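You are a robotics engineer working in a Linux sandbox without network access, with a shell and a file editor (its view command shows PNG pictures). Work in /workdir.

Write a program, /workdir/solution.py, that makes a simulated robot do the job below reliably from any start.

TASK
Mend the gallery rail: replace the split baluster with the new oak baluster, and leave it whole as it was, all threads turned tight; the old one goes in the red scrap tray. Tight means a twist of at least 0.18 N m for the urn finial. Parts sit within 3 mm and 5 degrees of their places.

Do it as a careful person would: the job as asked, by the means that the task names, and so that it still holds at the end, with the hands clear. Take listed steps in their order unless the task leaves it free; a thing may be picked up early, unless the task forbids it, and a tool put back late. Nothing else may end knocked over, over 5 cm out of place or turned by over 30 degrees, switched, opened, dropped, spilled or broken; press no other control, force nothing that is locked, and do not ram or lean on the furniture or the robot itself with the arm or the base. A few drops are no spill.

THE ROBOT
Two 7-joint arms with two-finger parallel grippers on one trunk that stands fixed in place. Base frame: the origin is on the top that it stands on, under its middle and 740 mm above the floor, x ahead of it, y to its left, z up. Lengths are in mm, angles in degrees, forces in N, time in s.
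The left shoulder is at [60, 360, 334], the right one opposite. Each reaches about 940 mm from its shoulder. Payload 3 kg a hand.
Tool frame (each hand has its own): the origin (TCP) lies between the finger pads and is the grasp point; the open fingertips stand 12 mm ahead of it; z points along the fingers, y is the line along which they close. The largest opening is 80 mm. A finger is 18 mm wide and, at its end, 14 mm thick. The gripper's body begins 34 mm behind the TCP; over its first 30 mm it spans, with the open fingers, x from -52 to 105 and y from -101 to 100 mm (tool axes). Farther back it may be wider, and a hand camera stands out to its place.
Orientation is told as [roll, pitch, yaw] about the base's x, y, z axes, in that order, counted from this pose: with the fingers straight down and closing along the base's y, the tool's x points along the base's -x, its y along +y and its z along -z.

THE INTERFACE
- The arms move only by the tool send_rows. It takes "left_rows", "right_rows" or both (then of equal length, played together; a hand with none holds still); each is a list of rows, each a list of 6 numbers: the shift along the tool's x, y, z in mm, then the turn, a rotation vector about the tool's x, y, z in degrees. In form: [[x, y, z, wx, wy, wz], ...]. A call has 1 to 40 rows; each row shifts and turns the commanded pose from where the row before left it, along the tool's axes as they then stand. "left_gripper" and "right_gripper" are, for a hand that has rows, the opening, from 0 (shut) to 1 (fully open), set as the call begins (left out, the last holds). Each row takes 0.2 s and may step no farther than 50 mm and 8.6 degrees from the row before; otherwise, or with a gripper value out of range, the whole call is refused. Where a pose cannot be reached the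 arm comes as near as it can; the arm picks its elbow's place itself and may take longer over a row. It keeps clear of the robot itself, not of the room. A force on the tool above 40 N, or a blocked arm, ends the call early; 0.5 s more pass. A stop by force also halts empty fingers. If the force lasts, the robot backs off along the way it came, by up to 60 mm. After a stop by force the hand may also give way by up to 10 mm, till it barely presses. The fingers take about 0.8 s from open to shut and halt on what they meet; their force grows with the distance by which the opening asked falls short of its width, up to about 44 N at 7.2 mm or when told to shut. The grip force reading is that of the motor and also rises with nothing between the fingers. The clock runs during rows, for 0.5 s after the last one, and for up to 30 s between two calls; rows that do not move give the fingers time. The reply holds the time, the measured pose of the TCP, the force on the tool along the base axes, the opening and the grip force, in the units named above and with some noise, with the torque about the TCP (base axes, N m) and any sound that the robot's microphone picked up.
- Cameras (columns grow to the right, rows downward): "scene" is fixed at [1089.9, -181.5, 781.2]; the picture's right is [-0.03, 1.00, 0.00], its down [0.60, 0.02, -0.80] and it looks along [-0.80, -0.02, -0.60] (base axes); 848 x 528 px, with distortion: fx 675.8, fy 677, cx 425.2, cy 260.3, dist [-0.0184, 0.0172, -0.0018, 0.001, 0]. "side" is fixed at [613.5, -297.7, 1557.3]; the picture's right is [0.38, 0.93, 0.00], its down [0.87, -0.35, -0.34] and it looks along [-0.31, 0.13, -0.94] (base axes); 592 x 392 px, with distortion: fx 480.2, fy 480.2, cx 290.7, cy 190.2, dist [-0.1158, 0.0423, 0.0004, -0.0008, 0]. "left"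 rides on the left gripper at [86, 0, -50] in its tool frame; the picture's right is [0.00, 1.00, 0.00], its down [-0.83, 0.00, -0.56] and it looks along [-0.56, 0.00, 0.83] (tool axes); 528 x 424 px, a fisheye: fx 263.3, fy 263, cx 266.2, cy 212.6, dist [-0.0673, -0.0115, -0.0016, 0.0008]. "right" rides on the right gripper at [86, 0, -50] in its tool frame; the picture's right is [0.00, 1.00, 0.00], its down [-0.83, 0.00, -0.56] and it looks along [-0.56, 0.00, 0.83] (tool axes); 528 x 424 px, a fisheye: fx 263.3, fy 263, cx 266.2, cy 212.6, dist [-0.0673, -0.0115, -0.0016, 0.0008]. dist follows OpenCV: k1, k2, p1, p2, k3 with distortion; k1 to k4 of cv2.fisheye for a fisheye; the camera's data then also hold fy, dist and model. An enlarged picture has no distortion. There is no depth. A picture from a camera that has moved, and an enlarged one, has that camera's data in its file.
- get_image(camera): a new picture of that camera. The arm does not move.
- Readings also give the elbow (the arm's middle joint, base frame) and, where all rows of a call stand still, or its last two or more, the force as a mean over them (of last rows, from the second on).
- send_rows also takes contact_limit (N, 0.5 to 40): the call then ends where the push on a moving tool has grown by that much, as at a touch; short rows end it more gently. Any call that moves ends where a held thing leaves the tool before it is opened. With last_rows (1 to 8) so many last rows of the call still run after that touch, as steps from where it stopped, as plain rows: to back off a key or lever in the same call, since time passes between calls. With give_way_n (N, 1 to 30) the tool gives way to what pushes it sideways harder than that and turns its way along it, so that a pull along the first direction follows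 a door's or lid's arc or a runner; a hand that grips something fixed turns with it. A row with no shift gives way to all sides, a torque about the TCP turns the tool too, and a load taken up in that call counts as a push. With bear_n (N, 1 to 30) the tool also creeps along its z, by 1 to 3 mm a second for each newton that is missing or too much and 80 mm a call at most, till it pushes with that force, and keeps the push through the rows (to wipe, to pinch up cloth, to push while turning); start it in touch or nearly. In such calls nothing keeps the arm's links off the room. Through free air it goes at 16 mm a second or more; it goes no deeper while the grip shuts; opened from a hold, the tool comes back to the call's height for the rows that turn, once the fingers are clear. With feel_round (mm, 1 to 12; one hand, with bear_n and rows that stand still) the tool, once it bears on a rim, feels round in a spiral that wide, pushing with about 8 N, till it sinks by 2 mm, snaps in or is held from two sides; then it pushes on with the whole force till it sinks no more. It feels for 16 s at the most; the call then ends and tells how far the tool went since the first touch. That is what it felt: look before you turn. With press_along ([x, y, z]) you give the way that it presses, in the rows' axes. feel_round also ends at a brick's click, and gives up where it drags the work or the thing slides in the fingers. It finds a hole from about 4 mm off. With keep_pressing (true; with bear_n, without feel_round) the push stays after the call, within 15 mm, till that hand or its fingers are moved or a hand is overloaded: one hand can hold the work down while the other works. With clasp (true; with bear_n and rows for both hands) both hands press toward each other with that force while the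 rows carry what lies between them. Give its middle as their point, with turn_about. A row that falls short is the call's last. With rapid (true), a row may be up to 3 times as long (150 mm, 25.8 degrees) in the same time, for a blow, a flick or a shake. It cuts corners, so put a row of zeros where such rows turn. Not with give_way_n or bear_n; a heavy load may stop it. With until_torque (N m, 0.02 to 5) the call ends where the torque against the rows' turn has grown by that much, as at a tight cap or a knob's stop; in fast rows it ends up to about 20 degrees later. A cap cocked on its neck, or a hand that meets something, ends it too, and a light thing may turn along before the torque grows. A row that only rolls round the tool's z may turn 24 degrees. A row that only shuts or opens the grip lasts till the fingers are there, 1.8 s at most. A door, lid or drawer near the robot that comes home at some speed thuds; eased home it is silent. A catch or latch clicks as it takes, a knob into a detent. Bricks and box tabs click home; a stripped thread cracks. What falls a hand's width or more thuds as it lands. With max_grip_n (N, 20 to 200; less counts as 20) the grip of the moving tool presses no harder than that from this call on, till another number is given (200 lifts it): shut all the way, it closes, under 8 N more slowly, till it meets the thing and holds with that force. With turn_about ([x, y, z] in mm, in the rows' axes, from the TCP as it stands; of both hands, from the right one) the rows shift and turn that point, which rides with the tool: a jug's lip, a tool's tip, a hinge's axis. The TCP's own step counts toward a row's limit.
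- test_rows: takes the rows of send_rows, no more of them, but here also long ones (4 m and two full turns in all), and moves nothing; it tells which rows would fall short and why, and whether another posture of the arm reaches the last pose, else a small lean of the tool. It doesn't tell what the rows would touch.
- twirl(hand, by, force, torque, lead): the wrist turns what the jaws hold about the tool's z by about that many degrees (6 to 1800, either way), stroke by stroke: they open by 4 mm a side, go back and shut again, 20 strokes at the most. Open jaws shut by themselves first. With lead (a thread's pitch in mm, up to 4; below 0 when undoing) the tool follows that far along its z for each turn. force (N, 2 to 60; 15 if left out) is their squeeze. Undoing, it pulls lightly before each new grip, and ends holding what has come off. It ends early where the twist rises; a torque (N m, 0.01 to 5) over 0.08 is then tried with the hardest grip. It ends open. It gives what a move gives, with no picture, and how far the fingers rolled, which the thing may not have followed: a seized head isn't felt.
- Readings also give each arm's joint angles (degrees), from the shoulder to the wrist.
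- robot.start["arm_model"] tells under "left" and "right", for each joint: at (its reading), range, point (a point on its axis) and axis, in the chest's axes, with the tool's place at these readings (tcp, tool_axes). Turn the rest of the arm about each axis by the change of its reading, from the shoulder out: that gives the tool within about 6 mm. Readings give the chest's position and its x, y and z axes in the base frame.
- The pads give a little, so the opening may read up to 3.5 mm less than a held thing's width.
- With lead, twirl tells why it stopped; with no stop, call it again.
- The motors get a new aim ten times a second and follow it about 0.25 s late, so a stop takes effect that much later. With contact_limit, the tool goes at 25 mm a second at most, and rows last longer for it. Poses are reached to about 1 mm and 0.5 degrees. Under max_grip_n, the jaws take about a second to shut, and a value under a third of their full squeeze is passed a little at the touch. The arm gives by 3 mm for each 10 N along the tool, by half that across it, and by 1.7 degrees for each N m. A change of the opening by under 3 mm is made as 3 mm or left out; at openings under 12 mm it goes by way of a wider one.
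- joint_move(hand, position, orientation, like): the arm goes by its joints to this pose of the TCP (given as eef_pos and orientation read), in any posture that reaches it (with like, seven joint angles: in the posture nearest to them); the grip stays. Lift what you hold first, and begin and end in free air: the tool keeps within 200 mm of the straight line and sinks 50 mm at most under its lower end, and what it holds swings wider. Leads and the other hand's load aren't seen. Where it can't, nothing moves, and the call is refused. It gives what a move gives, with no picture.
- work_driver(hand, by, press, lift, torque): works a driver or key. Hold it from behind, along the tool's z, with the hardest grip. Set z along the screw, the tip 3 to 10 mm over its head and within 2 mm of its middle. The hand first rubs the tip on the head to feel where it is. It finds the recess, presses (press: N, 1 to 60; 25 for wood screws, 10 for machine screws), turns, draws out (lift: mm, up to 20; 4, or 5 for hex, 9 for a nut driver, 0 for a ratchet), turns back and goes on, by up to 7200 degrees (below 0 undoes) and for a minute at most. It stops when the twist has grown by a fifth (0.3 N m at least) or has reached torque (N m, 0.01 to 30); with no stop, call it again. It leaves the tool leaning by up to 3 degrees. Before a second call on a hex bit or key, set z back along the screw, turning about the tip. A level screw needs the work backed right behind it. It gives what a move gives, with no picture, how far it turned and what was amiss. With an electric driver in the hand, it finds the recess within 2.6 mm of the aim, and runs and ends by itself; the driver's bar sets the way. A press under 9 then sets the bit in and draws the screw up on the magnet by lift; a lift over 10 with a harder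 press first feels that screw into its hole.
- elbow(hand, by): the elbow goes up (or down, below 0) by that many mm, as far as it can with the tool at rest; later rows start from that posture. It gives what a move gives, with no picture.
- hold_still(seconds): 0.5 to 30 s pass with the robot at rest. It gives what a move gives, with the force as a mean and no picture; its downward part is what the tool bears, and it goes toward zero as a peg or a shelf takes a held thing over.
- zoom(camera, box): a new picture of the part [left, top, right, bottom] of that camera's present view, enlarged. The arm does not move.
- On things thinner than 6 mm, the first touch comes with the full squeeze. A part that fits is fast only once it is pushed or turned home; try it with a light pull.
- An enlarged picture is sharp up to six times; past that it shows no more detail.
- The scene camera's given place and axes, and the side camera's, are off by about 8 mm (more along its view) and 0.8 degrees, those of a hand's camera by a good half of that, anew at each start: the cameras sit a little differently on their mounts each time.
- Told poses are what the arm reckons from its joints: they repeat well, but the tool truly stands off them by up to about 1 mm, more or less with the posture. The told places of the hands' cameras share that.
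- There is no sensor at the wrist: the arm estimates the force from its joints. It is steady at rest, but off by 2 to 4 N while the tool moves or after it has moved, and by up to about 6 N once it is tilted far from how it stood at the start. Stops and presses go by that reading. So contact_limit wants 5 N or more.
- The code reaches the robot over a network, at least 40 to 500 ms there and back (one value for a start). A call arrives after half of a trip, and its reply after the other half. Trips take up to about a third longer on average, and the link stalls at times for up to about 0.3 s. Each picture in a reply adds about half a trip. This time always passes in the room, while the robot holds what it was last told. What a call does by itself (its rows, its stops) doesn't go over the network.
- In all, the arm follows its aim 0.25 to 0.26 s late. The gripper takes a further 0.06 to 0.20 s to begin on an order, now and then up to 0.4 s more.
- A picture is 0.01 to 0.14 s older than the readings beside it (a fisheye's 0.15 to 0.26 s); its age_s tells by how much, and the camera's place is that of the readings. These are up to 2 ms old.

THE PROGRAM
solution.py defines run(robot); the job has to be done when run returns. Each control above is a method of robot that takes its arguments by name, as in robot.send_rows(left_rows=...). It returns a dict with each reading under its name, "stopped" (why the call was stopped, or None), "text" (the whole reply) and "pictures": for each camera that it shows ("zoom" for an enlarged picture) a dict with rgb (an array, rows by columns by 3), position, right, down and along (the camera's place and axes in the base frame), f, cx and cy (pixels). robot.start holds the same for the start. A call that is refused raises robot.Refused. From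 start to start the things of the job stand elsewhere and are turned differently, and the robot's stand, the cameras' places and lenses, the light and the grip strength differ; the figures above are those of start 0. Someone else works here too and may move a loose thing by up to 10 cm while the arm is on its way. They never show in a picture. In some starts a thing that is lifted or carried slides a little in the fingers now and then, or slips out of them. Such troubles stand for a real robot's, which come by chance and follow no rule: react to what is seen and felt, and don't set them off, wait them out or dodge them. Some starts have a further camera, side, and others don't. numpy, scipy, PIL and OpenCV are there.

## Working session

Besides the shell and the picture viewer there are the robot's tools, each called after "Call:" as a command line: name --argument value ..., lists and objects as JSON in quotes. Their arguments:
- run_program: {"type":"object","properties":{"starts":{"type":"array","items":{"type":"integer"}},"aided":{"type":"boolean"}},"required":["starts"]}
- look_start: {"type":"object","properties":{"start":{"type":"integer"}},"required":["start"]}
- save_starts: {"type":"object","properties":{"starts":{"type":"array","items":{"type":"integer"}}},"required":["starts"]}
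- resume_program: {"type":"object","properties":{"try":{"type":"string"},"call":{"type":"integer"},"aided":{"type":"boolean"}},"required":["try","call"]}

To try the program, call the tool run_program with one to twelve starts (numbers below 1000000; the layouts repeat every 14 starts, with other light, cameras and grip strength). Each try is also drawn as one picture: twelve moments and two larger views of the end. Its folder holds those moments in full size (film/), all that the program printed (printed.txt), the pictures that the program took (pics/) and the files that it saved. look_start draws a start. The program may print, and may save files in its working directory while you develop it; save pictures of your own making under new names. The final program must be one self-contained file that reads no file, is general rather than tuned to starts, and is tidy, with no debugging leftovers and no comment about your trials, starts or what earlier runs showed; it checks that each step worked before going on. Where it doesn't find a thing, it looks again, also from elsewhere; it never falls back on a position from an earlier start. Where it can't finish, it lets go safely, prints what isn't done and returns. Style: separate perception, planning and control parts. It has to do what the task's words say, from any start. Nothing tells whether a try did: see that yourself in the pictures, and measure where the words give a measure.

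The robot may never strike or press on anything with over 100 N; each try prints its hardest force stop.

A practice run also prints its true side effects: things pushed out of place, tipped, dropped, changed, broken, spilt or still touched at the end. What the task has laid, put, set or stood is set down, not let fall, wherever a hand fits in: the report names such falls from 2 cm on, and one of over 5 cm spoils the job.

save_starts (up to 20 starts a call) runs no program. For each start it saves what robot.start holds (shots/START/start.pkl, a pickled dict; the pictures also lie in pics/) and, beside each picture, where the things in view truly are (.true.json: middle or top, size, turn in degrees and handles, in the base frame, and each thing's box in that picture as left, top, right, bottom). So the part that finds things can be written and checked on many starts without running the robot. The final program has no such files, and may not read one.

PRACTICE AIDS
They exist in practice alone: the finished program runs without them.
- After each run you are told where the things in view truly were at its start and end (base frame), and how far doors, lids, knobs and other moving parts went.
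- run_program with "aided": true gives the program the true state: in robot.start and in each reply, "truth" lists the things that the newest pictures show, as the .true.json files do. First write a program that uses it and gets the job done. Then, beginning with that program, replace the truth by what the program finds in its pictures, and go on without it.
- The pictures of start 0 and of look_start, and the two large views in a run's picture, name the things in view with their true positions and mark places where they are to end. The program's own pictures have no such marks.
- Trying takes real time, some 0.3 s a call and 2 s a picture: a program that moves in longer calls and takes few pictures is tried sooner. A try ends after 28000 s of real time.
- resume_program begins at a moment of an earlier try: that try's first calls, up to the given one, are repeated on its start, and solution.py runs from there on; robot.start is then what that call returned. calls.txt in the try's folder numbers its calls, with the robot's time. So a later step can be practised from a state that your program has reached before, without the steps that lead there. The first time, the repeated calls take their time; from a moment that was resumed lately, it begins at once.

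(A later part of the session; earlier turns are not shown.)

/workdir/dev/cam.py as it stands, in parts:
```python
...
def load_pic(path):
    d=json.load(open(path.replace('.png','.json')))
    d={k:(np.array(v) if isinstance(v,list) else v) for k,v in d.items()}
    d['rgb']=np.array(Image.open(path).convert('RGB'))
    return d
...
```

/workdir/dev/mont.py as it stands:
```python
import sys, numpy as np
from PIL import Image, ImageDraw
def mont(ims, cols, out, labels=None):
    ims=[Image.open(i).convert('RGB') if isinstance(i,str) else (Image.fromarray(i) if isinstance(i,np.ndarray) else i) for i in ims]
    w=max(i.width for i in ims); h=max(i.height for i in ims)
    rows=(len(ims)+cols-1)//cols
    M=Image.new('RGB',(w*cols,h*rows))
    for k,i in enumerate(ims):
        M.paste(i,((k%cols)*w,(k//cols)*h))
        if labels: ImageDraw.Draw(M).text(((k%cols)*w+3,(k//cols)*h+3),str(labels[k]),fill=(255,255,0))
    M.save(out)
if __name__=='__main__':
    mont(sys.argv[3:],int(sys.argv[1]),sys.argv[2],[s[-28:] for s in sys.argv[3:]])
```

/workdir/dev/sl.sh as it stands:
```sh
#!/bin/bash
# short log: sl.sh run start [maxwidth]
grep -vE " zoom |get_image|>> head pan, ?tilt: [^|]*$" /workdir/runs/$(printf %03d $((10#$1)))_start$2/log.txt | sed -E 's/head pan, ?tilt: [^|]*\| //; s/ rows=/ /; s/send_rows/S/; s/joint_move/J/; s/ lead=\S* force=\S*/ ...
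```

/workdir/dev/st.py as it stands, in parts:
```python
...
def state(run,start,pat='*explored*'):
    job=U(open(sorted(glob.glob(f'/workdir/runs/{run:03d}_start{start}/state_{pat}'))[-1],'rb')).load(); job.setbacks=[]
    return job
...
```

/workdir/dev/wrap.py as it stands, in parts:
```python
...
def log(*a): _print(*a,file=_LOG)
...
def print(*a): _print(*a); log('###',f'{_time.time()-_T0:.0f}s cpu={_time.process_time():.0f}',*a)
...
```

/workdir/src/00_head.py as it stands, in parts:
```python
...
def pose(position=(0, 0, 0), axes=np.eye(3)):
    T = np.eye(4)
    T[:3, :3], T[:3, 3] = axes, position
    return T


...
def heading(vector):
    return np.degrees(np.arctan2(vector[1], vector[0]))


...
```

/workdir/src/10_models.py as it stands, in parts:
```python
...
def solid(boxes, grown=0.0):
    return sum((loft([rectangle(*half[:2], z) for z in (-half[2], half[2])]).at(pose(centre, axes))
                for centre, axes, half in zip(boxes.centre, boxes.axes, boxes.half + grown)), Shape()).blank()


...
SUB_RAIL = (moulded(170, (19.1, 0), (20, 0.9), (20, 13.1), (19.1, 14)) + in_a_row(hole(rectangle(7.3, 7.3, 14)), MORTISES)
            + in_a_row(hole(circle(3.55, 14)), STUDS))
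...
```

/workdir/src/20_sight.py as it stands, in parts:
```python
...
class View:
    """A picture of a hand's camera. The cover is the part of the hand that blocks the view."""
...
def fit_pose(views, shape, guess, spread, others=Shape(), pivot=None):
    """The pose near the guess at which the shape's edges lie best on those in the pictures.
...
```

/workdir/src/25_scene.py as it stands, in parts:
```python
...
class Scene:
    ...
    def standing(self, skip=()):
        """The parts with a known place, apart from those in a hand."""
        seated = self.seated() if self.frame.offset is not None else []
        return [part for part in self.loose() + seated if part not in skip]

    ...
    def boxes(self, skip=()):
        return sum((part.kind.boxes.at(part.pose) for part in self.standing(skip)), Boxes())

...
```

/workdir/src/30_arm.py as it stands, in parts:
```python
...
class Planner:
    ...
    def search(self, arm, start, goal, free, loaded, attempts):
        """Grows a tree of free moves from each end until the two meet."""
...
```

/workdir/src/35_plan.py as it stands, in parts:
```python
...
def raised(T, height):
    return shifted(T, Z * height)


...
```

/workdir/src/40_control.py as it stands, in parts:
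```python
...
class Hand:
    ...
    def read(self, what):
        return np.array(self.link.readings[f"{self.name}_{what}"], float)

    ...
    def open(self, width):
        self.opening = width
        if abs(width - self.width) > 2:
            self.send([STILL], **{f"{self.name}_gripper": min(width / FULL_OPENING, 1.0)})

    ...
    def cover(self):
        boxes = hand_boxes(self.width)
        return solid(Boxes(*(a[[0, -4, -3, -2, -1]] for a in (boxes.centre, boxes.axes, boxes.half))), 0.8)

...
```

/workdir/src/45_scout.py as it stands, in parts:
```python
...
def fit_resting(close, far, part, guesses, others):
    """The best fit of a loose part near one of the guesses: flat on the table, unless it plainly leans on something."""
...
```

```bash
cd /workdir; sed -n "$m,$((n+3))p" /tmp/l > /dev/null; dev/sl.sh 31 41 150 > /tmp/l; sed -n '/^#691 /,/^#812 /p' /tmp/l | sed -E 's/^#([0-9]+) [0-9]+s/\1/; s/S l 1:\[0,0,0,0,0,([0-9]*)\]/r\1/; s/ o=\[[^,]*,[^,]*,/ y=/; s/M=\[[^,]*,[^,]*,/Mz=/; s/[][]//g; s/torque=0.3//' | cut -c1-110
```

```text
691 twirl l by=72.0  p=26.4,-203,211.9 y=-52.7 F=1.7,-1.6,1.5 Mz=-0.02 w=52.1/0.0
 >> fingers rolled: 72.0 | strokes: 2
692 S l 1:0,0,0,0,0,-11.9 p=26.4,-202.9,211.7 y=-40.6 F=1.6,-1.8,1.1 Mz=0.03 w=52.1/0.1
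693 S l 1:-3.5,-0.5,-0.2,0.2,0.1,0.1 p=28.8,-205.7,212.3 y=-40.8 F=1.6,-1.9,0.7 Mz=-0.01 w=52.1/0.0
694 twirl l by=72.0  p=26.7,-203.6,211.7 y=-52.9 F=1.5,-0.7,1.9 Mz=-0.01 w=51.9/0.1
 >> fingers rolled: 72.0 | strokes: 2
695 S l 1:0,0,0,0,0,-12.1 p=26.8,-203.7,211.6 y=-40.7 F=1.3,-0.8,1.4 Mz=0.1 w=51.9/0.1
696 S l 1:-2.7,-0.2,-0.4,0.2,-0.2,0.1 p=28.9,-205.5,212.5 y=-40.9 F=1.4,-0.2,1.5 Mz=-0.21 w=51.9/0.2
697 twirl l by=72.0  p=26.6,-202.8,212.4 y=-52.9 F=1,-0.9,0 Mz=0.03 w=52.8/0.0
 >> fingers rolled: 72.0 | strokes: 2
698 S l 1:0,0,0,0,0,-12.1 p=26.8,-202.8,212.3 y=-40.9 F=0.5,-0.9,0.6 Mz=0.03 w=52.8/0.0
699 S l 1:-3.3,-0.8,0.3,0.1,-0.1,-0 p=28.8,-205.6,211.7 y=-41.1 F=0.5,-1.7,-0.1 Mz=0.04 w=52.8/0.1
700 twirl l by=72.0  p=26.9,-203,211.4 y=-57.6 F=1,-1.1,-0.4 Mz=0.05 w=52.2/0.1
 >> fingers rolled: 41.0 | strokes: 2 | stopped: the twist at the wrist rose to the torque asked for
701 S l 1:0,0,0,0,0,-16.8 p=27.3,-203,211.3 y=-40.5 F=0.5,-1.6,-0.2 Mz=0.12 w=52.2/0.0
702 S l 1:0.2,-0.2,-0.7,0.1,-0.2,0.2 p=26.8,-203,212.3 y=-40.8 F=0.6,-1.4,-0.7 Mz=0.16 w=52.2/0.0
703 S l 2:0,0,0,0,0,0 max_grip_n=25 gripper=0.0 p=26.9,-203,212.2 y=-40.8 F=0.3,-1.4,-0.1 Mz=0.09 w=34.2/24.1
704 r2 p=26.7,-202.8,212.2 y=-42.8 F=0,-0.3,-0.4 Mz=0.3 w=34.0/23.6
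705 r0 p=26.7,-202.8,212.2 y=-43 F=-0.2,0.8,1.2 Mz=0.23 w=34.0/23.5
706 r2 p=26.8,-202.9,212.2 y=-44.6 F=0.6,-1.5,-0.6 Mz=0.45 w=33.9/23.4
707 r0 p=26.8,-202.9,212.2 y=-44.8 F=0.8,-1.6,0 Mz=0.28 w=33.9/23.8
708 r2 p=26.8,-202.9,212.2 y=-46.4 F=0.8,-0.8,-0.5 Mz=0.29 w=33.9/23.5
709 r0 p=26.7,-202.9,212.2 y=-46.6 F=0.1,-2.6,-0.6 Mz=0.05 w=33.9/23.3
710 r2 p=26.7,-202.9,212.2 y=-48.5 F=-0.8,-2.7,-0.7 Mz=0.24 w=34.0/23.9
711 r0 p=26.8,-202.9,212.2 y=-48.7 F=-0.8,-3.1,-0.9 Mz=-0.02 w=34.0/24.3
712 r2 p=26.8,-203,212.2 y=-50.2 F=-0.6,-2.4,-0.5 Mz=0.33 w=34.0/23.8
713 r0 p=26.8,-203,212.2 y=-50.5 F=-0.2,-1.5,-0.3 Mz=0.23 w=34.0/24.0
714 r2 p=26.8,-203,212.2 y=-52.4 F=-0.4,-1.8,0 Mz=0.36 w=34.0/23.6
715 r0 p=26.8,-203,212.1 y=-52.7 F=0.3,-0.4,1.3 Mz=0.35 w=34.0/23.6
716 r2 p=26.8,-203,212.1 y=-54.1 F=0.7,-2.6,0.1 Mz=0.37 w=34.0/23.5
717 r0 p=26.8,-203,212.1 y=-54.4 F=1.5,-1.9,0.2 Mz=0.19 w=34.0/24.0
718 r2 p=26.8,-203.1,212.1 y=-56.4 F=0.3,-2.1,1.2 Mz=0.44 w=34.0/24.1
719 r0 p=26.8,-203,212.1 y=-56.7 F=0.2,-3.4,0.5 Mz=0.24 w=34.0/23.7
720 r2 p=26.8,-203,212 y=-58 F=1,-0.8,1 Mz=0.48 w=34.0/23.9
721 r0 p=26.7,-203,212 y=-58.5 F=-0.2,-1.8,0.6 Mz=0.17 w=34.0/23.9
722 r2 p=26.7,-203.1,212 y=-60 F=-0.3,-2.2,-0.1 Mz=0.48 w=34.0/24.1
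723 r0 p=26.7,-203,212 y=-60.4 F=0.5,-2,0 Mz=0.36 w=34.0/23.9
724 r2 p=26.8,-203.2,212 y=-62.4 F=-0.5,-3.8,-0.3 Mz=0.26 w=34.2/21.9
725 r0 p=26.8,-203.2,211.9 y=-62.6 F=0.8,-1.2,1.5 Mz=0.35 w=34.2/21.5
726 r2 p=26.8,-203.3,211.9 y=-64.1 F=0.1,-2.6,-0.2 Mz=0.37 w=34.3/21.9
727 r0 p=26.8,-203.3,211.9 y=-64.5 F=-0.3,-3.2,0 Mz=0.07 w=34.3/22.2
728 r2 p=26.7,-203.3,211.9 y=-66.4 F=-0.4,-1.6,-0.4 Mz=0.4 w=34.4/22.3
729 r0 p=26.7,-203.3,211.9 y=-66.7 F=-0.1,-0.9,0.9 Mz=0.23 w=34.4/22.2
730 r2 p=26.6,-203.2,211.9 y=-68.3 F=0.1,-1.1,-0.3 Mz=0.43 w=34.4/21.1
731 r0 p=26.6,-203.2,211.9 y=-68.6 F=0.8,-0.1,0.8 Mz=0.41 w=34.4/22.8
732 r2 p=26.5,-203.1,211.9 y=-70.4 F=0.3,-1.4,-0.6 Mz=0.52 w=34.4/22.5
733 r0 p=26.5,-203.1,211.9 y=-70.7 F=-0.2,-2.3,-0.5 Mz=0.28 w=34.4/21.7
734 r0 gripper=0.7 p=26.5,-203.1,211.9 y=-71 F=0.8,-1.8,-0.5 Mz=0.13 w=56.4/0.1
735 S l 2:0,0,0,0,0,-30 p=26.8,-203.1,211.8 y=-40.8 F=-0.1,-1.2,1.4 Mz=-0.04 w=56.4/0.0
736 S l 1:-3.1,-0.7,-0.1,0,0.1,0 p=28.2,-206,212.2 y=-41.2 F=-0.1,-1.3,1.1 Mz=0.11 w=56.4/0.0
737 twirl l by=72.0  p=29.2,-205.7,211.9 y=-41.1 F=0.4,-0.8,0.2 Mz=0.08 w=51.8/0.0
 >> fingers rolled: 0.0 | strokes: 2 | stopped: the twist at the wrist rose to the torque asked for
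738 S l 1:0,0,0,0,0,-0.3 p=29.2,-205.7,211.9 y=-41.1 F=0.4,-0.8,0.2 Mz=0.07 w=51.8/0.0
739 S l 1:0,0,-0.1,0.1,0,-0.2 p=29.3,-205.7,211.9 y=-40.6 F=0.2,-0.6,0.2 Mz=0.17 w=51.8/0.1
740 S l 2:0,0,0,0,0,0 max_grip_n=25 gripper=0.0 p=29.3,-205.7,211.9 y=-40.6 F=0.1,-1.5,0.2 Mz=0.07 w=34.0/21.8
741 r2 p=29.4,-205.9,211.9 y=-41.9 F=0.6,-2.2,0.3 Mz=0.51 w=34.0/22.1
742 r0 p=29.3,-205.8,211.8 y=-42.2 F=0.4,-1.8,1.1 Mz=0.39 w=34.0/21.6
743 r2 p=29,-205.6,211.8 y=-43.7 F=-0.7,-1.2,0.2 Mz=0.54 w=34.0/22.3
744 r0 p=28.9,-205.6,211.8 y=-44.2 F=-1,-0.8,0.6 Mz=0.19 w=34.0/21.9
745 r2 p=28.9,-205.7,211.8 y=-45.8 F=-2.9,-0.4,0.5 Mz=0.46 w=34.2/22.7
746 r0 p=28.9,-205.8,211.8 y=-46.1 F=-3.4,-0.6,1 Mz=0.24 w=34.2/22.5
747 r2 p=29.2,-206.2,211.8 y=-48.1 F=-0.8,-2.9,0.6 Mz=0.35 w=34.2/22.6
748 r0 p=29,-206,211.8 y=-48.4 F=0.6,-2.1,0.5 Mz=0.24 w=34.2/22.4
749 r2 p=28.8,-205.9,211.8 y=-49.8 F=-1.9,-0.1,0.3 Mz=0.28 w=34.3/22.0
750 r0 p=28.8,-206,211.8 y=-50.2 F=-0.5,0.5,0.5 Mz=0.34 w=34.3/22.9
751 r2 p=28.8,-206.3,211.9 y=-51.8 F=-0.3,-1.8,-0.1 Mz=0.4 w=34.3/22.1
752 r0 p=28.7,-206.3,211.9 y=-52.2 F=0.3,-2,-0.1 Mz=0.21 w=34.3/23.3
753 r2 p=28.6,-206.3,211.8 y=-54.1 F=-2.2,-1.3,0 Mz=0.51 w=34.3/22.5
754 r0 p=28.7,-206.3,211.8 y=-54.4 F=-2.1,-0.2,1.3 Mz=0.43 w=34.3/22.6
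755 r2 p=28.4,-205.9,211.8 y=-56.1 F=-1.6,-3.8,0.2 Mz=0.28 w=34.2/22.2
756 r0 p=28.4,-205.8,211.8 y=-56.3 F=-1.2,-3,0.6 Mz=0.26 w=34.2/22.4
757 r2 p=28.6,-206.3,211.8 y=-58.2 F=-2,-3.5,0.5 Mz=0.31 w=34.2/22.3
758 r0 p=28.7,-206.2,211.8 y=-58.5 F=-0.6,-1.5,1.5 Mz=0.4 w=34.2/22.4
759 r2 p=28.5,-206.3,211.8 y=-60.4 F=-0.8,-3.3,-0.1 Mz=0.26 w=34.0/21.9
760 r0 p=28.5,-206.3,211.8 y=-60.6 F=-0.8,-3.5,-0.1 Mz=0.05 w=34.0/21.6
761 r2 p=28.8,-205.9,211.8 y=-62.1 F=-2.6,-3.5,0.4 Mz=0.33 w=33.9/21.4
762 r0 p=28.8,-205.8,211.8 y=-62.4 F=0.1,-0.9,1 Mz=0.16 w=33.9/21.4
763 r2 p=28.7,-206.1,211.8 y=-64 F=0.3,-1.1,0.6 Mz=0.29 w=33.9/21.5
764 r0 p=28.7,-206.1,211.8 y=-64.3 F=0.1,-1.5,0.8 Mz=0.09 w=33.9/22.1
765 r2 p=28.3,-205.9,211.8 y=-66.1 F=-0.7,-2.7,-0.4 Mz=0.53 w=33.9/21.2
766 r0 p=28.3,-205.9,211.8 y=-66.3 F=-1.2,-2.8,0 Mz=0.24 w=33.9/21.3
767 r2 p=28.3,-206.3,211.8 y=-67.8 F=-0.9,-1.6,-0.3 Mz=0.44 w=33.9/21.4
768 r0 p=28.3,-206.3,211.8 y=-68 F=-0.9,-2.2,-0.6 Mz=0.42 w=33.9/21.4
769 r2 p=28.2,-206.2,211.9 y=-70.3 F=-1.7,-1.2,0 Mz=0.32 w=33.9/21.0
770 r0 p=28.1,-206.3,211.9 y=-70.5 F=-2.4,-2,-0.3 Mz=0.11 w=33.7/21.7
771 r0 gripper=0.7 p=29.1,-205.4,211.8 y=-70.5 F=0.6,-0.6,-0.2 Mz=0.01 w=55.9/0.1
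772 S l 2:0,0,0,0,0,-30 p=29.1,-205.3,212.5 y=-40.5 F=0.3,-1.4,0.5 Mz=0.12 w=55.9/0.1
773 S l 1:0.3,-0.4,0.3,-0.2,0,0.2 p=28.9,-206.3,212 y=-40.8 F=0.5,-1.6,0.3 Mz=0.17 w=55.9/0.0
774 twirl l by=72.0  p=29.8,-205.5,211.9 y=-43.8 F=0.1,-1.7,0.6 Mz=0 w=51.7/0.2
 >> fingers rolled: 1.0 | strokes: 2 | stopped: the twist at the wrist rose to the torque asked for
775 S l 1:0,0,0,0,0,-3 p=30,-205.5,211.8 y=-40.6 F=0.6,-1.6,0.7 Mz=-0.04 w=51.7/0.1
776 S l 1:0.1,-0.1,-0.2,-0.4,-0.2,0.1 p=29.9,-205.5,211.6 y=-40.7 F=0.7,-1.5,1 Mz=0.1 w=51.7/0.0
777 S l 2:0,0,0,0,0,0 max_grip_n=25 gripper=0.0 p=30,-205.3,211.8 y=-40.8 F=1.1,0.3,2.8 Mz=0.17 w=33.9/23.9
778 r2 p=29.5,-205.2,211.8 y=-42.5 F=0.2,-1.2,0.8 Mz=0 w=33.9/21.4
779 r0 p=29.5,-205.2,211.8 y=-42.7 F=0.6,-0.8,0.9 Mz=-0.04 w=33.9/21.3
780 r2 p=28.9,-205.2,211.6 y=-44.2 F=-0.7,-0.1,2 Mz=0.37 w=34.0/21.1
781 r0 p=29,-205.3,211.6 y=-44.5 F=-1.4,-1.7,0.5 Mz=0.08 w=34.0/21.4
782 r2 p=29.2,-205.7,211.6 y=-46.2 F=-1,-3.6,0.8 Mz=0.34 w=34.0/21.5
783 r0 p=29.1,-205.7,211.6 y=-46.5 F=0,-2.9,1.7 Mz=0.27 w=34.0/21.0
784 r2 p=28.8,-205.6,211.6 y=-48.1 F=-2.9,-1.8,1 Mz=0.48 w=34.0/21.4
785 r0 p=28.9,-205.7,211.6 y=-48.4 F=-2.4,-0.6,2.6 Mz=0.32 w=34.0/21.1
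786 r2 p=29.3,-206.1,211.7 y=-50.1 F=-2.1,-3.6,1.4 Mz=0.19 w=34.0/22.0
787 r0 p=29.3,-206.1,211.7 y=-50.4 F=-1.4,-3.6,1.5 Mz=0.01 w=34.0/22.0
788 r2 p=29.1,-205.7,211.7 y=-52.3 F=-3.4,-2.7,1.2 Mz=0.24 w=34.0/21.2
789 r0 p=29.1,-205.8,211.7 y=-52.5 F=-3.6,-2.9,1.2 Mz=0.07 w=34.0/21.7
790 r2 p=29.2,-206.5,211.6 y=-54.4 F=-3.1,-3.7,1.1 Mz=0.11 w=34.0/21.3
791 r0 p=29.3,-206.5,211.6 y=-54.7 F=-1.6,-4.4,1 Mz=0.02 w=33.9/20.9
792 r2 p=28.5,-206,211.7 y=-56.5 F=-2.2,-4.9,1.1 Mz=0.3 w=33.7/20.8
793 r0 p=28.5,-205.9,211.7 y=-56.7 F=-2.3,-5,1.1 Mz=0.1 w=33.7/20.1
794 r2 p=28.5,-205.8,211.6 y=-58.6 F=-2.8,-5,1.2 Mz=0.17 w=33.6/19.8
795 r0 p=28.6,-205.7,211.6 y=-58.8 F=-2.8,-4.9,1.2 Mz=0.05 w=33.5/19.9
796 r2 p=28.6,-206.4,211.6 y=-60.8 F=-2.7,-4.1,1.3 Mz=0.27 w=33.5/19.3
797 r0 p=28.7,-206.4,211.6 y=-60.9 F=-3.3,-4.6,1.3 Mz=0.04 w=33.5/19.3
798 r2 p=28.9,-205.9,211.6 y=-62.6 F=-3.7,-5.2,1.3 Mz=0.35 w=33.5/19.6
799 r0 p=29.1,-206,211.8 y=-62.7 F=-3.4,-4.7,1.4 Mz=0.26 w=33.5/19.3
800 r2 p=29.2,-206.5,211.8 y=-64.5 F=-3.8,-4.1,2.1 Mz=0.22 w=33.5/19.5
801 r0 p=29.3,-206.5,211.8 y=-64.6 F=-4.1,-4.5,2 Mz=0.02 w=33.5/19.7
802 r2 p=29,-206.4,211.8 y=-67 F=-4.5,-3.6,2 Mz=0.1 w=32.6/19.7
803 r0 p=29.1,-206.5,211.8 y=-67 F=-4.3,-3.9,2.1 Mz=0.15 w=32.6/19.7
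804 r2 p=29.1,-205.9,211.8 y=-68.9 F=-3.6,-4.8,1.6 Mz=0.09 w=32.1/20.7
805 r0 p=29.1,-205.9,211.8 y=-68.9 F=-3.5,-4.8,1.7 Mz=0.07 w=31.9/20.2
806 r2 p=28.9,-206.5,211.8 y=-70.8 F=-1.2,-4.4,1.4 Mz=0.23 w=31.6/19.2
807 r0 p=29,-206.3,211.8 y=-70.8 F=-2.7,-5,1.4 Mz=0.22 w=31.5/18.7
808 r0 gripper=0.7 p=29,-206.4,211.8 y=-70.8 F=0,-1.2,1.4 Mz=0.1 w=56.4/0.0
809 S l 2:0,0,0,0,0,-30 p=30,-205.7,212.3 y=-40.6 F=1.3,-0.8,1.6 Mz=0.13 w=56.4/0.0
810 S l 1:1,-0.8,0.2,-0.1,-0.1,0.1 p=28.9,-205.6,212.4 y=-41 F=1.5,-0.7,1.6 Mz=0.12 w=56.4/0.0
811 twirl l by=72.0  p=31.4,-206,209.3 y=-47.1 F=1.7,0,1.7 Mz=0.05 w=0.0/27.7
 >> fingers rolled: 1.0 | strokes: 1 | stopped: the grip shut on nothing
 TROUBLE the left hand was stopped: the grip shut on nothing
### 1256s cpu=173 Setback: the left hand was stopped: the grip shut on nothing
812 r0 gripper=0.7 p=31.3,-206,209.2 y=-47.1 F=1.3,0.2,1.7 Mz=0.04 w=56.1/0.1sed: -e expression #1, char 1: unknown command: ','
```

```bash
cd /workdir; cat > /tmp/t.py <<'E'
import re,glob,numpy as np
rows=[];idl=[]
for f in sorted(glob.glob('runs/02[3-9]*/log.txt')+glob.glob('runs/03*/log.txt')):
    L=open(f).read().split('\n'); idle=[];tot=0;seq=None;out=[]
    for i,l in enumerate(L):
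        if l.startswith('### '):
            idle=[];tot=0
        m=re.search(r' M=\[([^\]]*)\] w=([\d.]+)/([\d.-]+)',l)
        if not l.startswith('#') or not m: continue
        mz=float(m[1].split(',')[2]); w=float(m[2]); g=float(m[3])
        if ' twirl ' in l:
            r=re.search(r'rolled: ([\d.]+)',L[i+1]); tot+=float(r[1]) if r else 0
            last=(float(r[1]) if r else -1,'twist' in L[i+1])
        if tot and w>45 and 'twirl' not in l: idle.append(mz)
        if 'max_grip_n=25' in l: seq=[];grip=g;continue
        if seq is not None:
            if w<40: seq.append(mz)
            else:
                s=np.array(seq)-np.mean(idle); s=s[:len(s)//2*2].reshape(-1,2).mean(1)
                print(f[5:-8],int(tot),last[0],'idle %.2f/%.2f n%d'%(np.mean(idle),np.std(idle),len(idle)),'g%d'%grip,len(s),' '.join('%d'%round(100*x) for x in s[:9])); seq=None
E
python3 /tmp/t.py | sed 's/_start/_/'
```

```text
025_13 2166 60.0 idle -0.13/0.10 n57 g23 15 26 37 27 25 14 25 26 26 40
025_8 2178 78.0 idle -0.05/0.07 n31 g23 9 44 31 17 9 25 22 33 43 52
026_16 2131 31.0 idle -0.02/0.06 n31 g25 2 49 35
026_16 2122 22.0 idle -0.16/0.08 n31 g25 11 33 28 31 30 50 18 31 33 53
026_17 2132 62.0 idle -0.02/0.07 n49 g23 3 26 27 39
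026_17 2131 31.0 idle 0.06/0.08 n31 g23 15 9 6 16 20 3 18 8 17 22
026_23 2150 50.0 idle 0.09/0.08 n73 g24 7 18 15 -1 -5 17 42 43
026_23 2131 31.0 idle 0.09/0.07 n31 g24 15 41 34 40 48 39 45 38 23 31
026_24 2131 31.0 idle 0.06/0.09 n73 g24 6 25 19 25 18 47 56
026_24 2132 32.0 idle 0.16/0.09 n31 g25 11 11 19 38 32 39 19 31 13 33
026_25 2137 37.0 idle 0.06/0.07 n31 g23 8 23 16 8 25 28 22 43 44
026_25 2142 42.0 idle 0.12/0.09 n31 g22 12 26 25 25 32 29 27 13 11 15
numpy/_core/fromnumeric.py:3860: RuntimeWarning: Mean of empty slice.
  return _methods._mean(a, axis=axis, dtype=dtype,
numpy/_core/_methods.py:144: RuntimeWarning: invalid value encountered in scalar divide
  ret = ret.dtype.type(ret / rcount)
numpy/_core/_methods.py:222: RuntimeWarning: Degrees of freedom <= 0 for slice
  ret = _var(a, axis=axis, dtype=dtype, out=out, ddof=ddof,
numpy/_core/_methods.py:180: RuntimeWarning: invalid value encountered in divide
  arrmean = um.true_divide(arrmean, div, out=arrmean,
numpy/_core/_methods.py:214: RuntimeWarning: invalid value encountered in scalar divide
  ret = ret.dtype.type(ret / rcount)
Traceback (most recent call last):
  File "/tmp/t.py", line 20, in <module>
    print(f[5:-8],int(tot),last[0],'idle %.2f/%.2f n%d'%(np.mean(idle),np.std(idle),len(idle)),'g%d'%grip,len(s),' '.join('%d'%round(100*x) for x in s[:9])); seq=None
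                                                                                                                 ~~~~~~~~^^^^^^^^^^^^^^^^^^^^^^^^^^^^^^^^^^
  File "/tmp/t.py", line 20, in <genexpr>
    print(f[5:-8],int(tot),last[0],'idle %.2f/%.2f n%d'%(np.mean(idle),np.std(idle),len(idle)),'g%d'%grip,len(s),' '.join('%d'%round(100*x) for x in s[:9])); seq=None
                                                                                                                               ~~~~~^^^^^^^
ValueError: cannot convert float NaN to integer
```

```bash
cd /workdir; sed -i "s/            else:\$/            elif not idle: seq=None\n            else:/; s/runs\/02\[3-9\]\*/runs\/02[89]*/; s/len(s),' '/len(s),'mean %.2f'%s.mean(),' '/" /tmp/t.py; python3 /tmp/t.py | sed 's/_start/_/'; grep -h -i "crack" runs/0*/log.txt | head -3; ls runs | head -30 | tr '\n' ' '
```

```text
028_18 2131 31.0 idle -0.18/0.07 n31 g22 3 mean 0.20 11 28 20
029_27 2129 41.0 idle -0.03/0.06 n61 g23 13 mean 0.29 31 18 27 25 16 24 20 21 47
029_27 1 1.0 idle 0.18/0.04 n3 g24 15 mean 0.17 40 40 19 26 11 13 12 12 5
029_27 1 1.0 idle 0.03/0.02 n3 g23 15 mean 0.28 24 26 32 40 36 27 32 27 11
029_27 2131 31.0 idle 0.04/0.06 n31 g22 3 mean 0.43 39 40 50
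030_28 2138 38.0 idle 0.02/0.06 n31 g26 6 mean 0.36 24 30 30 38 44 50
030_28 2131 31.0 idle 0.02/0.08 n31 g25 15 mean 0.35 26 30 23 34 43 28 29 39 35
030_29 2143 1.0 idle -0.11/0.10 n37 g24 5 mean 0.28 24 27 21 37 30
030_29 2132 32.0 idle 0.04/0.07 n31 g24 15 mean 0.26 7 30 28 11 24 25 32 24 30
030_30 2122 22.0 idle 0.10/0.09 n31 g25 5 mean 0.19 10 11 19 22 32
030_30 2132 32.0 idle -0.13/0.09 n31 g23 5 mean 0.33 19 32 31 38 46
030_31 2132 32.0 idle 0.08/0.07 n31 g22 7 mean 0.12 6 -4 -3 18 14 30 26
030_32 2143 1.0 idle -0.07/0.07 n105 g25 8 mean 0.27 19 18 26 22 23 20 47 40
030_32 2132 32.0 idle -0.13/0.07 n31 g25 10 mean 0.38 27 28 40 45 23 48 42 32 46
030_33 2122 82.0 idle -0.18/0.10 n37 g25 3 mean 0.29 32 20 36
030_33 2131 31.0 idle -0.03/0.06 n31 g26 6 mean 0.34 32 20 38 30 34 49
030_34 2115 75.0 idle -0.08/0.07 n37 g23 15 mean 0.27 18 26 26 29 30 28 36 27 22
030_34 2137 37.0 idle -0.09/0.08 n31 g23 6 mean 0.23 1 3 17 23 38 54
031_35 2132 32.0 idle -0.01/0.07 n31 g23 2 mean 0.30 36 24
031_35 2122 22.0 idle 0.03/0.08 n31 g23 9 mean 0.18 17 24 20 25 11 11 5 16 35
031_36 2137 37.0 idle -0.12/0.04 n31 g22 15 mean 0.20 35 36 34 25 25 23 15 0 -6
031_36 2138 1.0 idle -0.12/0.05 n36 g23 3 mean 0.26 14 28 36
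031_36 2132 32.0 idle 0.03/0.05 n31 g22 5 mean 0.36 21 38 34 45 43
031_38 2121 21.0 idle -0.00/0.08 n73 g22 8 mean 0.26 19 23 23 22 30 24 35 32
031_38 2132 32.0 idle -0.02/0.07 n31 g22 11 mean 0.32 33 41 31 32 27 14 30 23 36
031_41 2129 41.0 idle 0.06/0.08 n61 g24 15 mean 0.25 21 31 11 5 22 30 22 28 27
031_41 2129 0.0 idle 0.06/0.08 n66 g21 15 mean 0.26 39 31 29 24 25 25 41 21 30
031_41 2130 1.0 idle 0.06/0.08 n71 g23 15 mean 0.11 -8 16 24 34 4 9 0 14 5
031_41 2131 31.0 idle 0.06/0.08 n31 g24 2 mean 0.43 45 41
002_start9 003_start7 004_start7 005_start7 007_start7 008_start7 009_start0 010_start9 011_start9 012_start9 013_start9 014_start9 015_start9 016_start9 017_start9 018_start0 018_start2 019_start0 019_start2 020_start0 020_start2 021_start1 021_start10 021_start11 021_start12 021_start13 021_start3 021_start4 021_start5 021_start6 
```

```bash
cd /workdir; cat dev/lib.py | head -40; dev/sl.sh 31 37 150 > /tmp/l; n=$(grep -n "Step: find the sub rail" /tmp/l | head -1 | cut -d: -f1); sed -n "$n,$((n+75))p" /tmp/l | grep -vE " J |S . 1:" | cut -c1-130 | head -30; ls runs/031_start37/pics | grep png | awk -F_ '$1>=495 && $1<560' | tr '\n' ' '; ls runs/031_start37/state* | sed 's/.*state_//' | tr '\n' ' '
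```

```text
import glob,sys,json,pickle,time
import numpy as np, cv2
from PIL import Image
sys.path.insert(0,'/workdir/dev')
from mont import mont
from cam import load_pic, rect
np.set_printoptions(suppress=True,linewidth=200,precision=2)
exec(''.join(open(f).read() for f in sorted(glob.glob('/workdir/src/*.py'))))
def overlay(view,shape,others=Shape(),gamma=.7,scale=1,most=1500):
    im=(255*(view.rgb/255.)**gamma).astype('u1')
    if scale!=1: im=cv2.resize(im,None,fx=scale,fy=scale,interpolation=cv2.INTER_CUBIC)
    e=view.visible_edges(shape,others,most)
    for u,v in (view.project(e[:,0])[0]+.5)*scale-.5:
        cv2.circle(im,(int(round(u*16)),int(round(v*16))),8,(0,255,0),-1,cv2.LINE_AA,4)
    return im
def pic(run,n): return load_pic(glob.glob(f'/workdir/runs/{run:03d}_*/pics/{n:03d}_*.png')[0])
### 790s cpu=162 Step: find the sub rail
 TRUTH mortised[252,266,25]/50/0
 fit121 recognise d=[-0.36 -7.65 0.01 0. -0. 1.75] at=[245.45 274.62 0.01] yaw=49.75 m=0.59 n=381
 fit122 recognise d=[13.6 -7.22 0. 0. -0.01 -2.23] at=[234.06 261.27 0. ] yaw=49.77 m=0.53 n=406
 fit123 recognise d=[-4. -8.53 0. 0. -0. 1.72] at=[263.67 296.32 0. ] yaw=49.72 m=0.47 n=464
 fit124 recognise d=[ 7.62 -6.26 0. 0. -0. 1.78] at=[204.75 226.47 0. ] yaw=49.78 m=0.44 n=454
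 fit125 <genexpr> d=[ 9.86 -0.87 0. -0. -0. 0.08] at=[252.48 281.58 0.01] yaw=49.82 m=0.82 n=514
 fit126 <genexpr> d=[ 6.06 -0.86 0. -0. -0. 0.07] at=[238.63 265.34 0. ] yaw=49.85 m=0.82 n=476
 fit127 <genexpr> d=[-2.07 -0.75 -0. -0. -0. 0.1 ] at=[262.91 294.25 0. ] yaw=49.82 m=0.69 n=539
 fit128 fit_resting d=[-14.61 -8.12 5.63 6.33 -0.09 0.08] at=[260.67 279.7 15.61] yaw=49.79 m=0.60 n=1657
 fit129 <genexpr> d=[-0.39 -0.97 1.44 -0.81 0.41 0.19] at=[261.16 278.89 17.27] yaw=49.99 m=0.52 n=1211
 fit130 recognise d=[-4.8 -2.82 0. 0. -0. -2.35] at=[244.26 279.48 0. ] yaw=49.65 m=0.43 n=264
 fit131 recognise d=[12.27 -4.57 0. 0. -0. -2.4 ] at=[276.15 316.86 0. ] yaw=49.60 m=0.36 n=299
 fit132 recognise d=[18.53 -3.52 0.01 0. -0. -2.29] at=[234.19 267.44 0.01] yaw=49.71 m=0.41 n=287
 fit133 recognise d=[ 7.25 -2.74 0. 0. 0. -2.45] at=[201.63 229.03 0. ] yaw=49.55 m=0.30 n=366
 fit134 <genexpr> d=[ 6.82 -5.09 0. -0.01 -0. 0.23] at=[252.56 281.39 0. ] yaw=49.88 m=0.84 n=498
 fit135 <genexpr> d=[ 0.93 -5.1 0. -0. 0. 0.1 ] at=[238.67 264.85 0.01] yaw=49.81 m=0.85 n=457
 fit136 <genexpr> d=[ 4.84 -4.69 0. 0. -0. 0.27] at=[282.86 317.5 0. ] yaw=49.88 m=0.61 n=582
495_left.png 496_zoom.png 497_zoom.png 498_zoom.png 505_left.png 506_zoom.png 507_zoom.png 512_left.png 513_zoom.png 514_zoom.png 518_left.png 530_right.png 531_zoom.png 532_zoom.png 537_right.png 538_zoom.png 539_zoom.png 542_right.png 0065_explored.pkl 0191_take-off-the-finial.pkl 0265_take-off-the-top-rail.pkl 0335_take-off-the-sub-rail.pkl 0375_scrap-the-split-baluster.pkl 0425_fit-the-new-baluster.pkl 0473_fit-the-sub-rail.pkl 0501_find-the-sub-rail.pkl 0658_find-the-sub-rail.pkl 0813_find-the-sub-rail.pkl 0975_find-the-sub-rail.pkl 1157_find-the-sub-rail.pkl 1316_find-the-sub-rail.pkl 
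```

```bash
cd /workdir/dev; cat > /tmp/t.py <<'E'
from st import *
import re
def views_of(run,start,job,lo,hi):
    out=[]
    for f in sorted(glob.glob(f'/workdir/runs/{run:03d}_start{start}/pics/*.png')):
        n=int(os.path.basename(f).split('_')[0])
        if lo<=n<=hi:
            l=next(l for l in open(f'/workdir/runs/{run:03d}_start{start}/log.txt') if l.startswith(f'#{n} ')); h={'l':'left','r':'right'}[l.split()[3]]
            hand=job.body.hands[h]; out.append((n,'zoom' in f,View(load_pic(f),hand.mount,hand.cover())))
    return out
def test(run,start,pat,groups):
    j=state(run,start,pat); sc=j.scene; part=sc.sub_rail
    known=[o for o in sc.standing([part,sc.tray]) if not o.lost]
    others=solid(sc.boxes([o for o in sc.parts if o not in known]))
    stacked=raised(sc.top_rail.pose,18)
    for lo,hi in groups:
        V=views_of(run,start,j,lo,hi); far=[v for n,z,v in V if not z]; close=[v for n,z,v in V if z]
        f=fit_pose(far,SUB_RAIL,stacked,(20,10,.05,.05,.05,5),others)
        g=fit_resting(close,far,part,[f.pose],others) if close else f
        print(run,start,lo,len(far),len(close),'far %.2f'%f.match,f.pose[:3,3],'close %.2f'%g.match,g.count,g.pose[:3,3],heading(g.pose[:3,0]).round(1))
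if __name__=='__main__':
  test(31,37,'0501*',[(505,507),(505,514),(518,518),(530,532),(537,539)])
  for run,start in ((30,28),(30,29),(31,36),(31,38),(30,33)):
    p=os.path.basename(glob.glob(f'/workdir/runs/{run:03d}_start{start}/state*fit-the-top-rail*')[0]); n=int(p[6:10])
    L=[l for l in open(f'/workdir/runs/{run:03d}_start{start}/log.txt') if re.match(r'#\d+ \S+ get_image',l) and int(l[1:].split()[0])>n]
    k=int(L[1][1:].split()[0]); test(run,start,p[6:],[(k,k+3)])
E
cp /tmp/t.py /tmp/vt.py; PYTHONPATH=.:$PYTHONPATH python3 /tmp/t.py
```

```text
31 37 505 1 2 far 0.00 [260.04 259.35  17.96] close 0.14 18 [260.55 259.35  27.32] 50.8
31 37 505 2 4 far 0.74 [265.78 256.22  17.97] close 0.74 8 [264.76 253.77  17.97] 52.2
31 37 518 1 0 far 0.77 [260.66 253.98  17.97] close 0.77 80 [260.66 253.98  17.97] 50.5
31 37 530 1 2 far 0.78 [263.8  258.55  17.97] close 0.63 72 [272.4  253.96  17.97] 50.8
31 37 537 1 2 far 0.81 [270.91 254.97  17.97] close 0.69 1167 [270.73 255.7   17.94] 49.9
30 28 490 1 1 far 0.64 [258.76 248.85  18.  ] close 0.63 630 [258.13 249.29  18.01] 55.2
30 29 503 0 0 far 0.00 [259.24 269.76  17.98] close 0.00 0 [259.24 269.76  17.98] 24.9
31 36 490 0 0 far 0.00 [240. 200.  18.] close 0.00 0 [240. 200.  18.] 50.0
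31 38 620 1 2 far 0.76 [250.35 259.34  18.  ] close 0.65 1176 [250.39 260.2   18.05] 35.3
30 33 519 0 2 far 0.00 [421.4  399.86  17.99] close 0.30 1049 [406.52 389.22  43.07] 138.3
```

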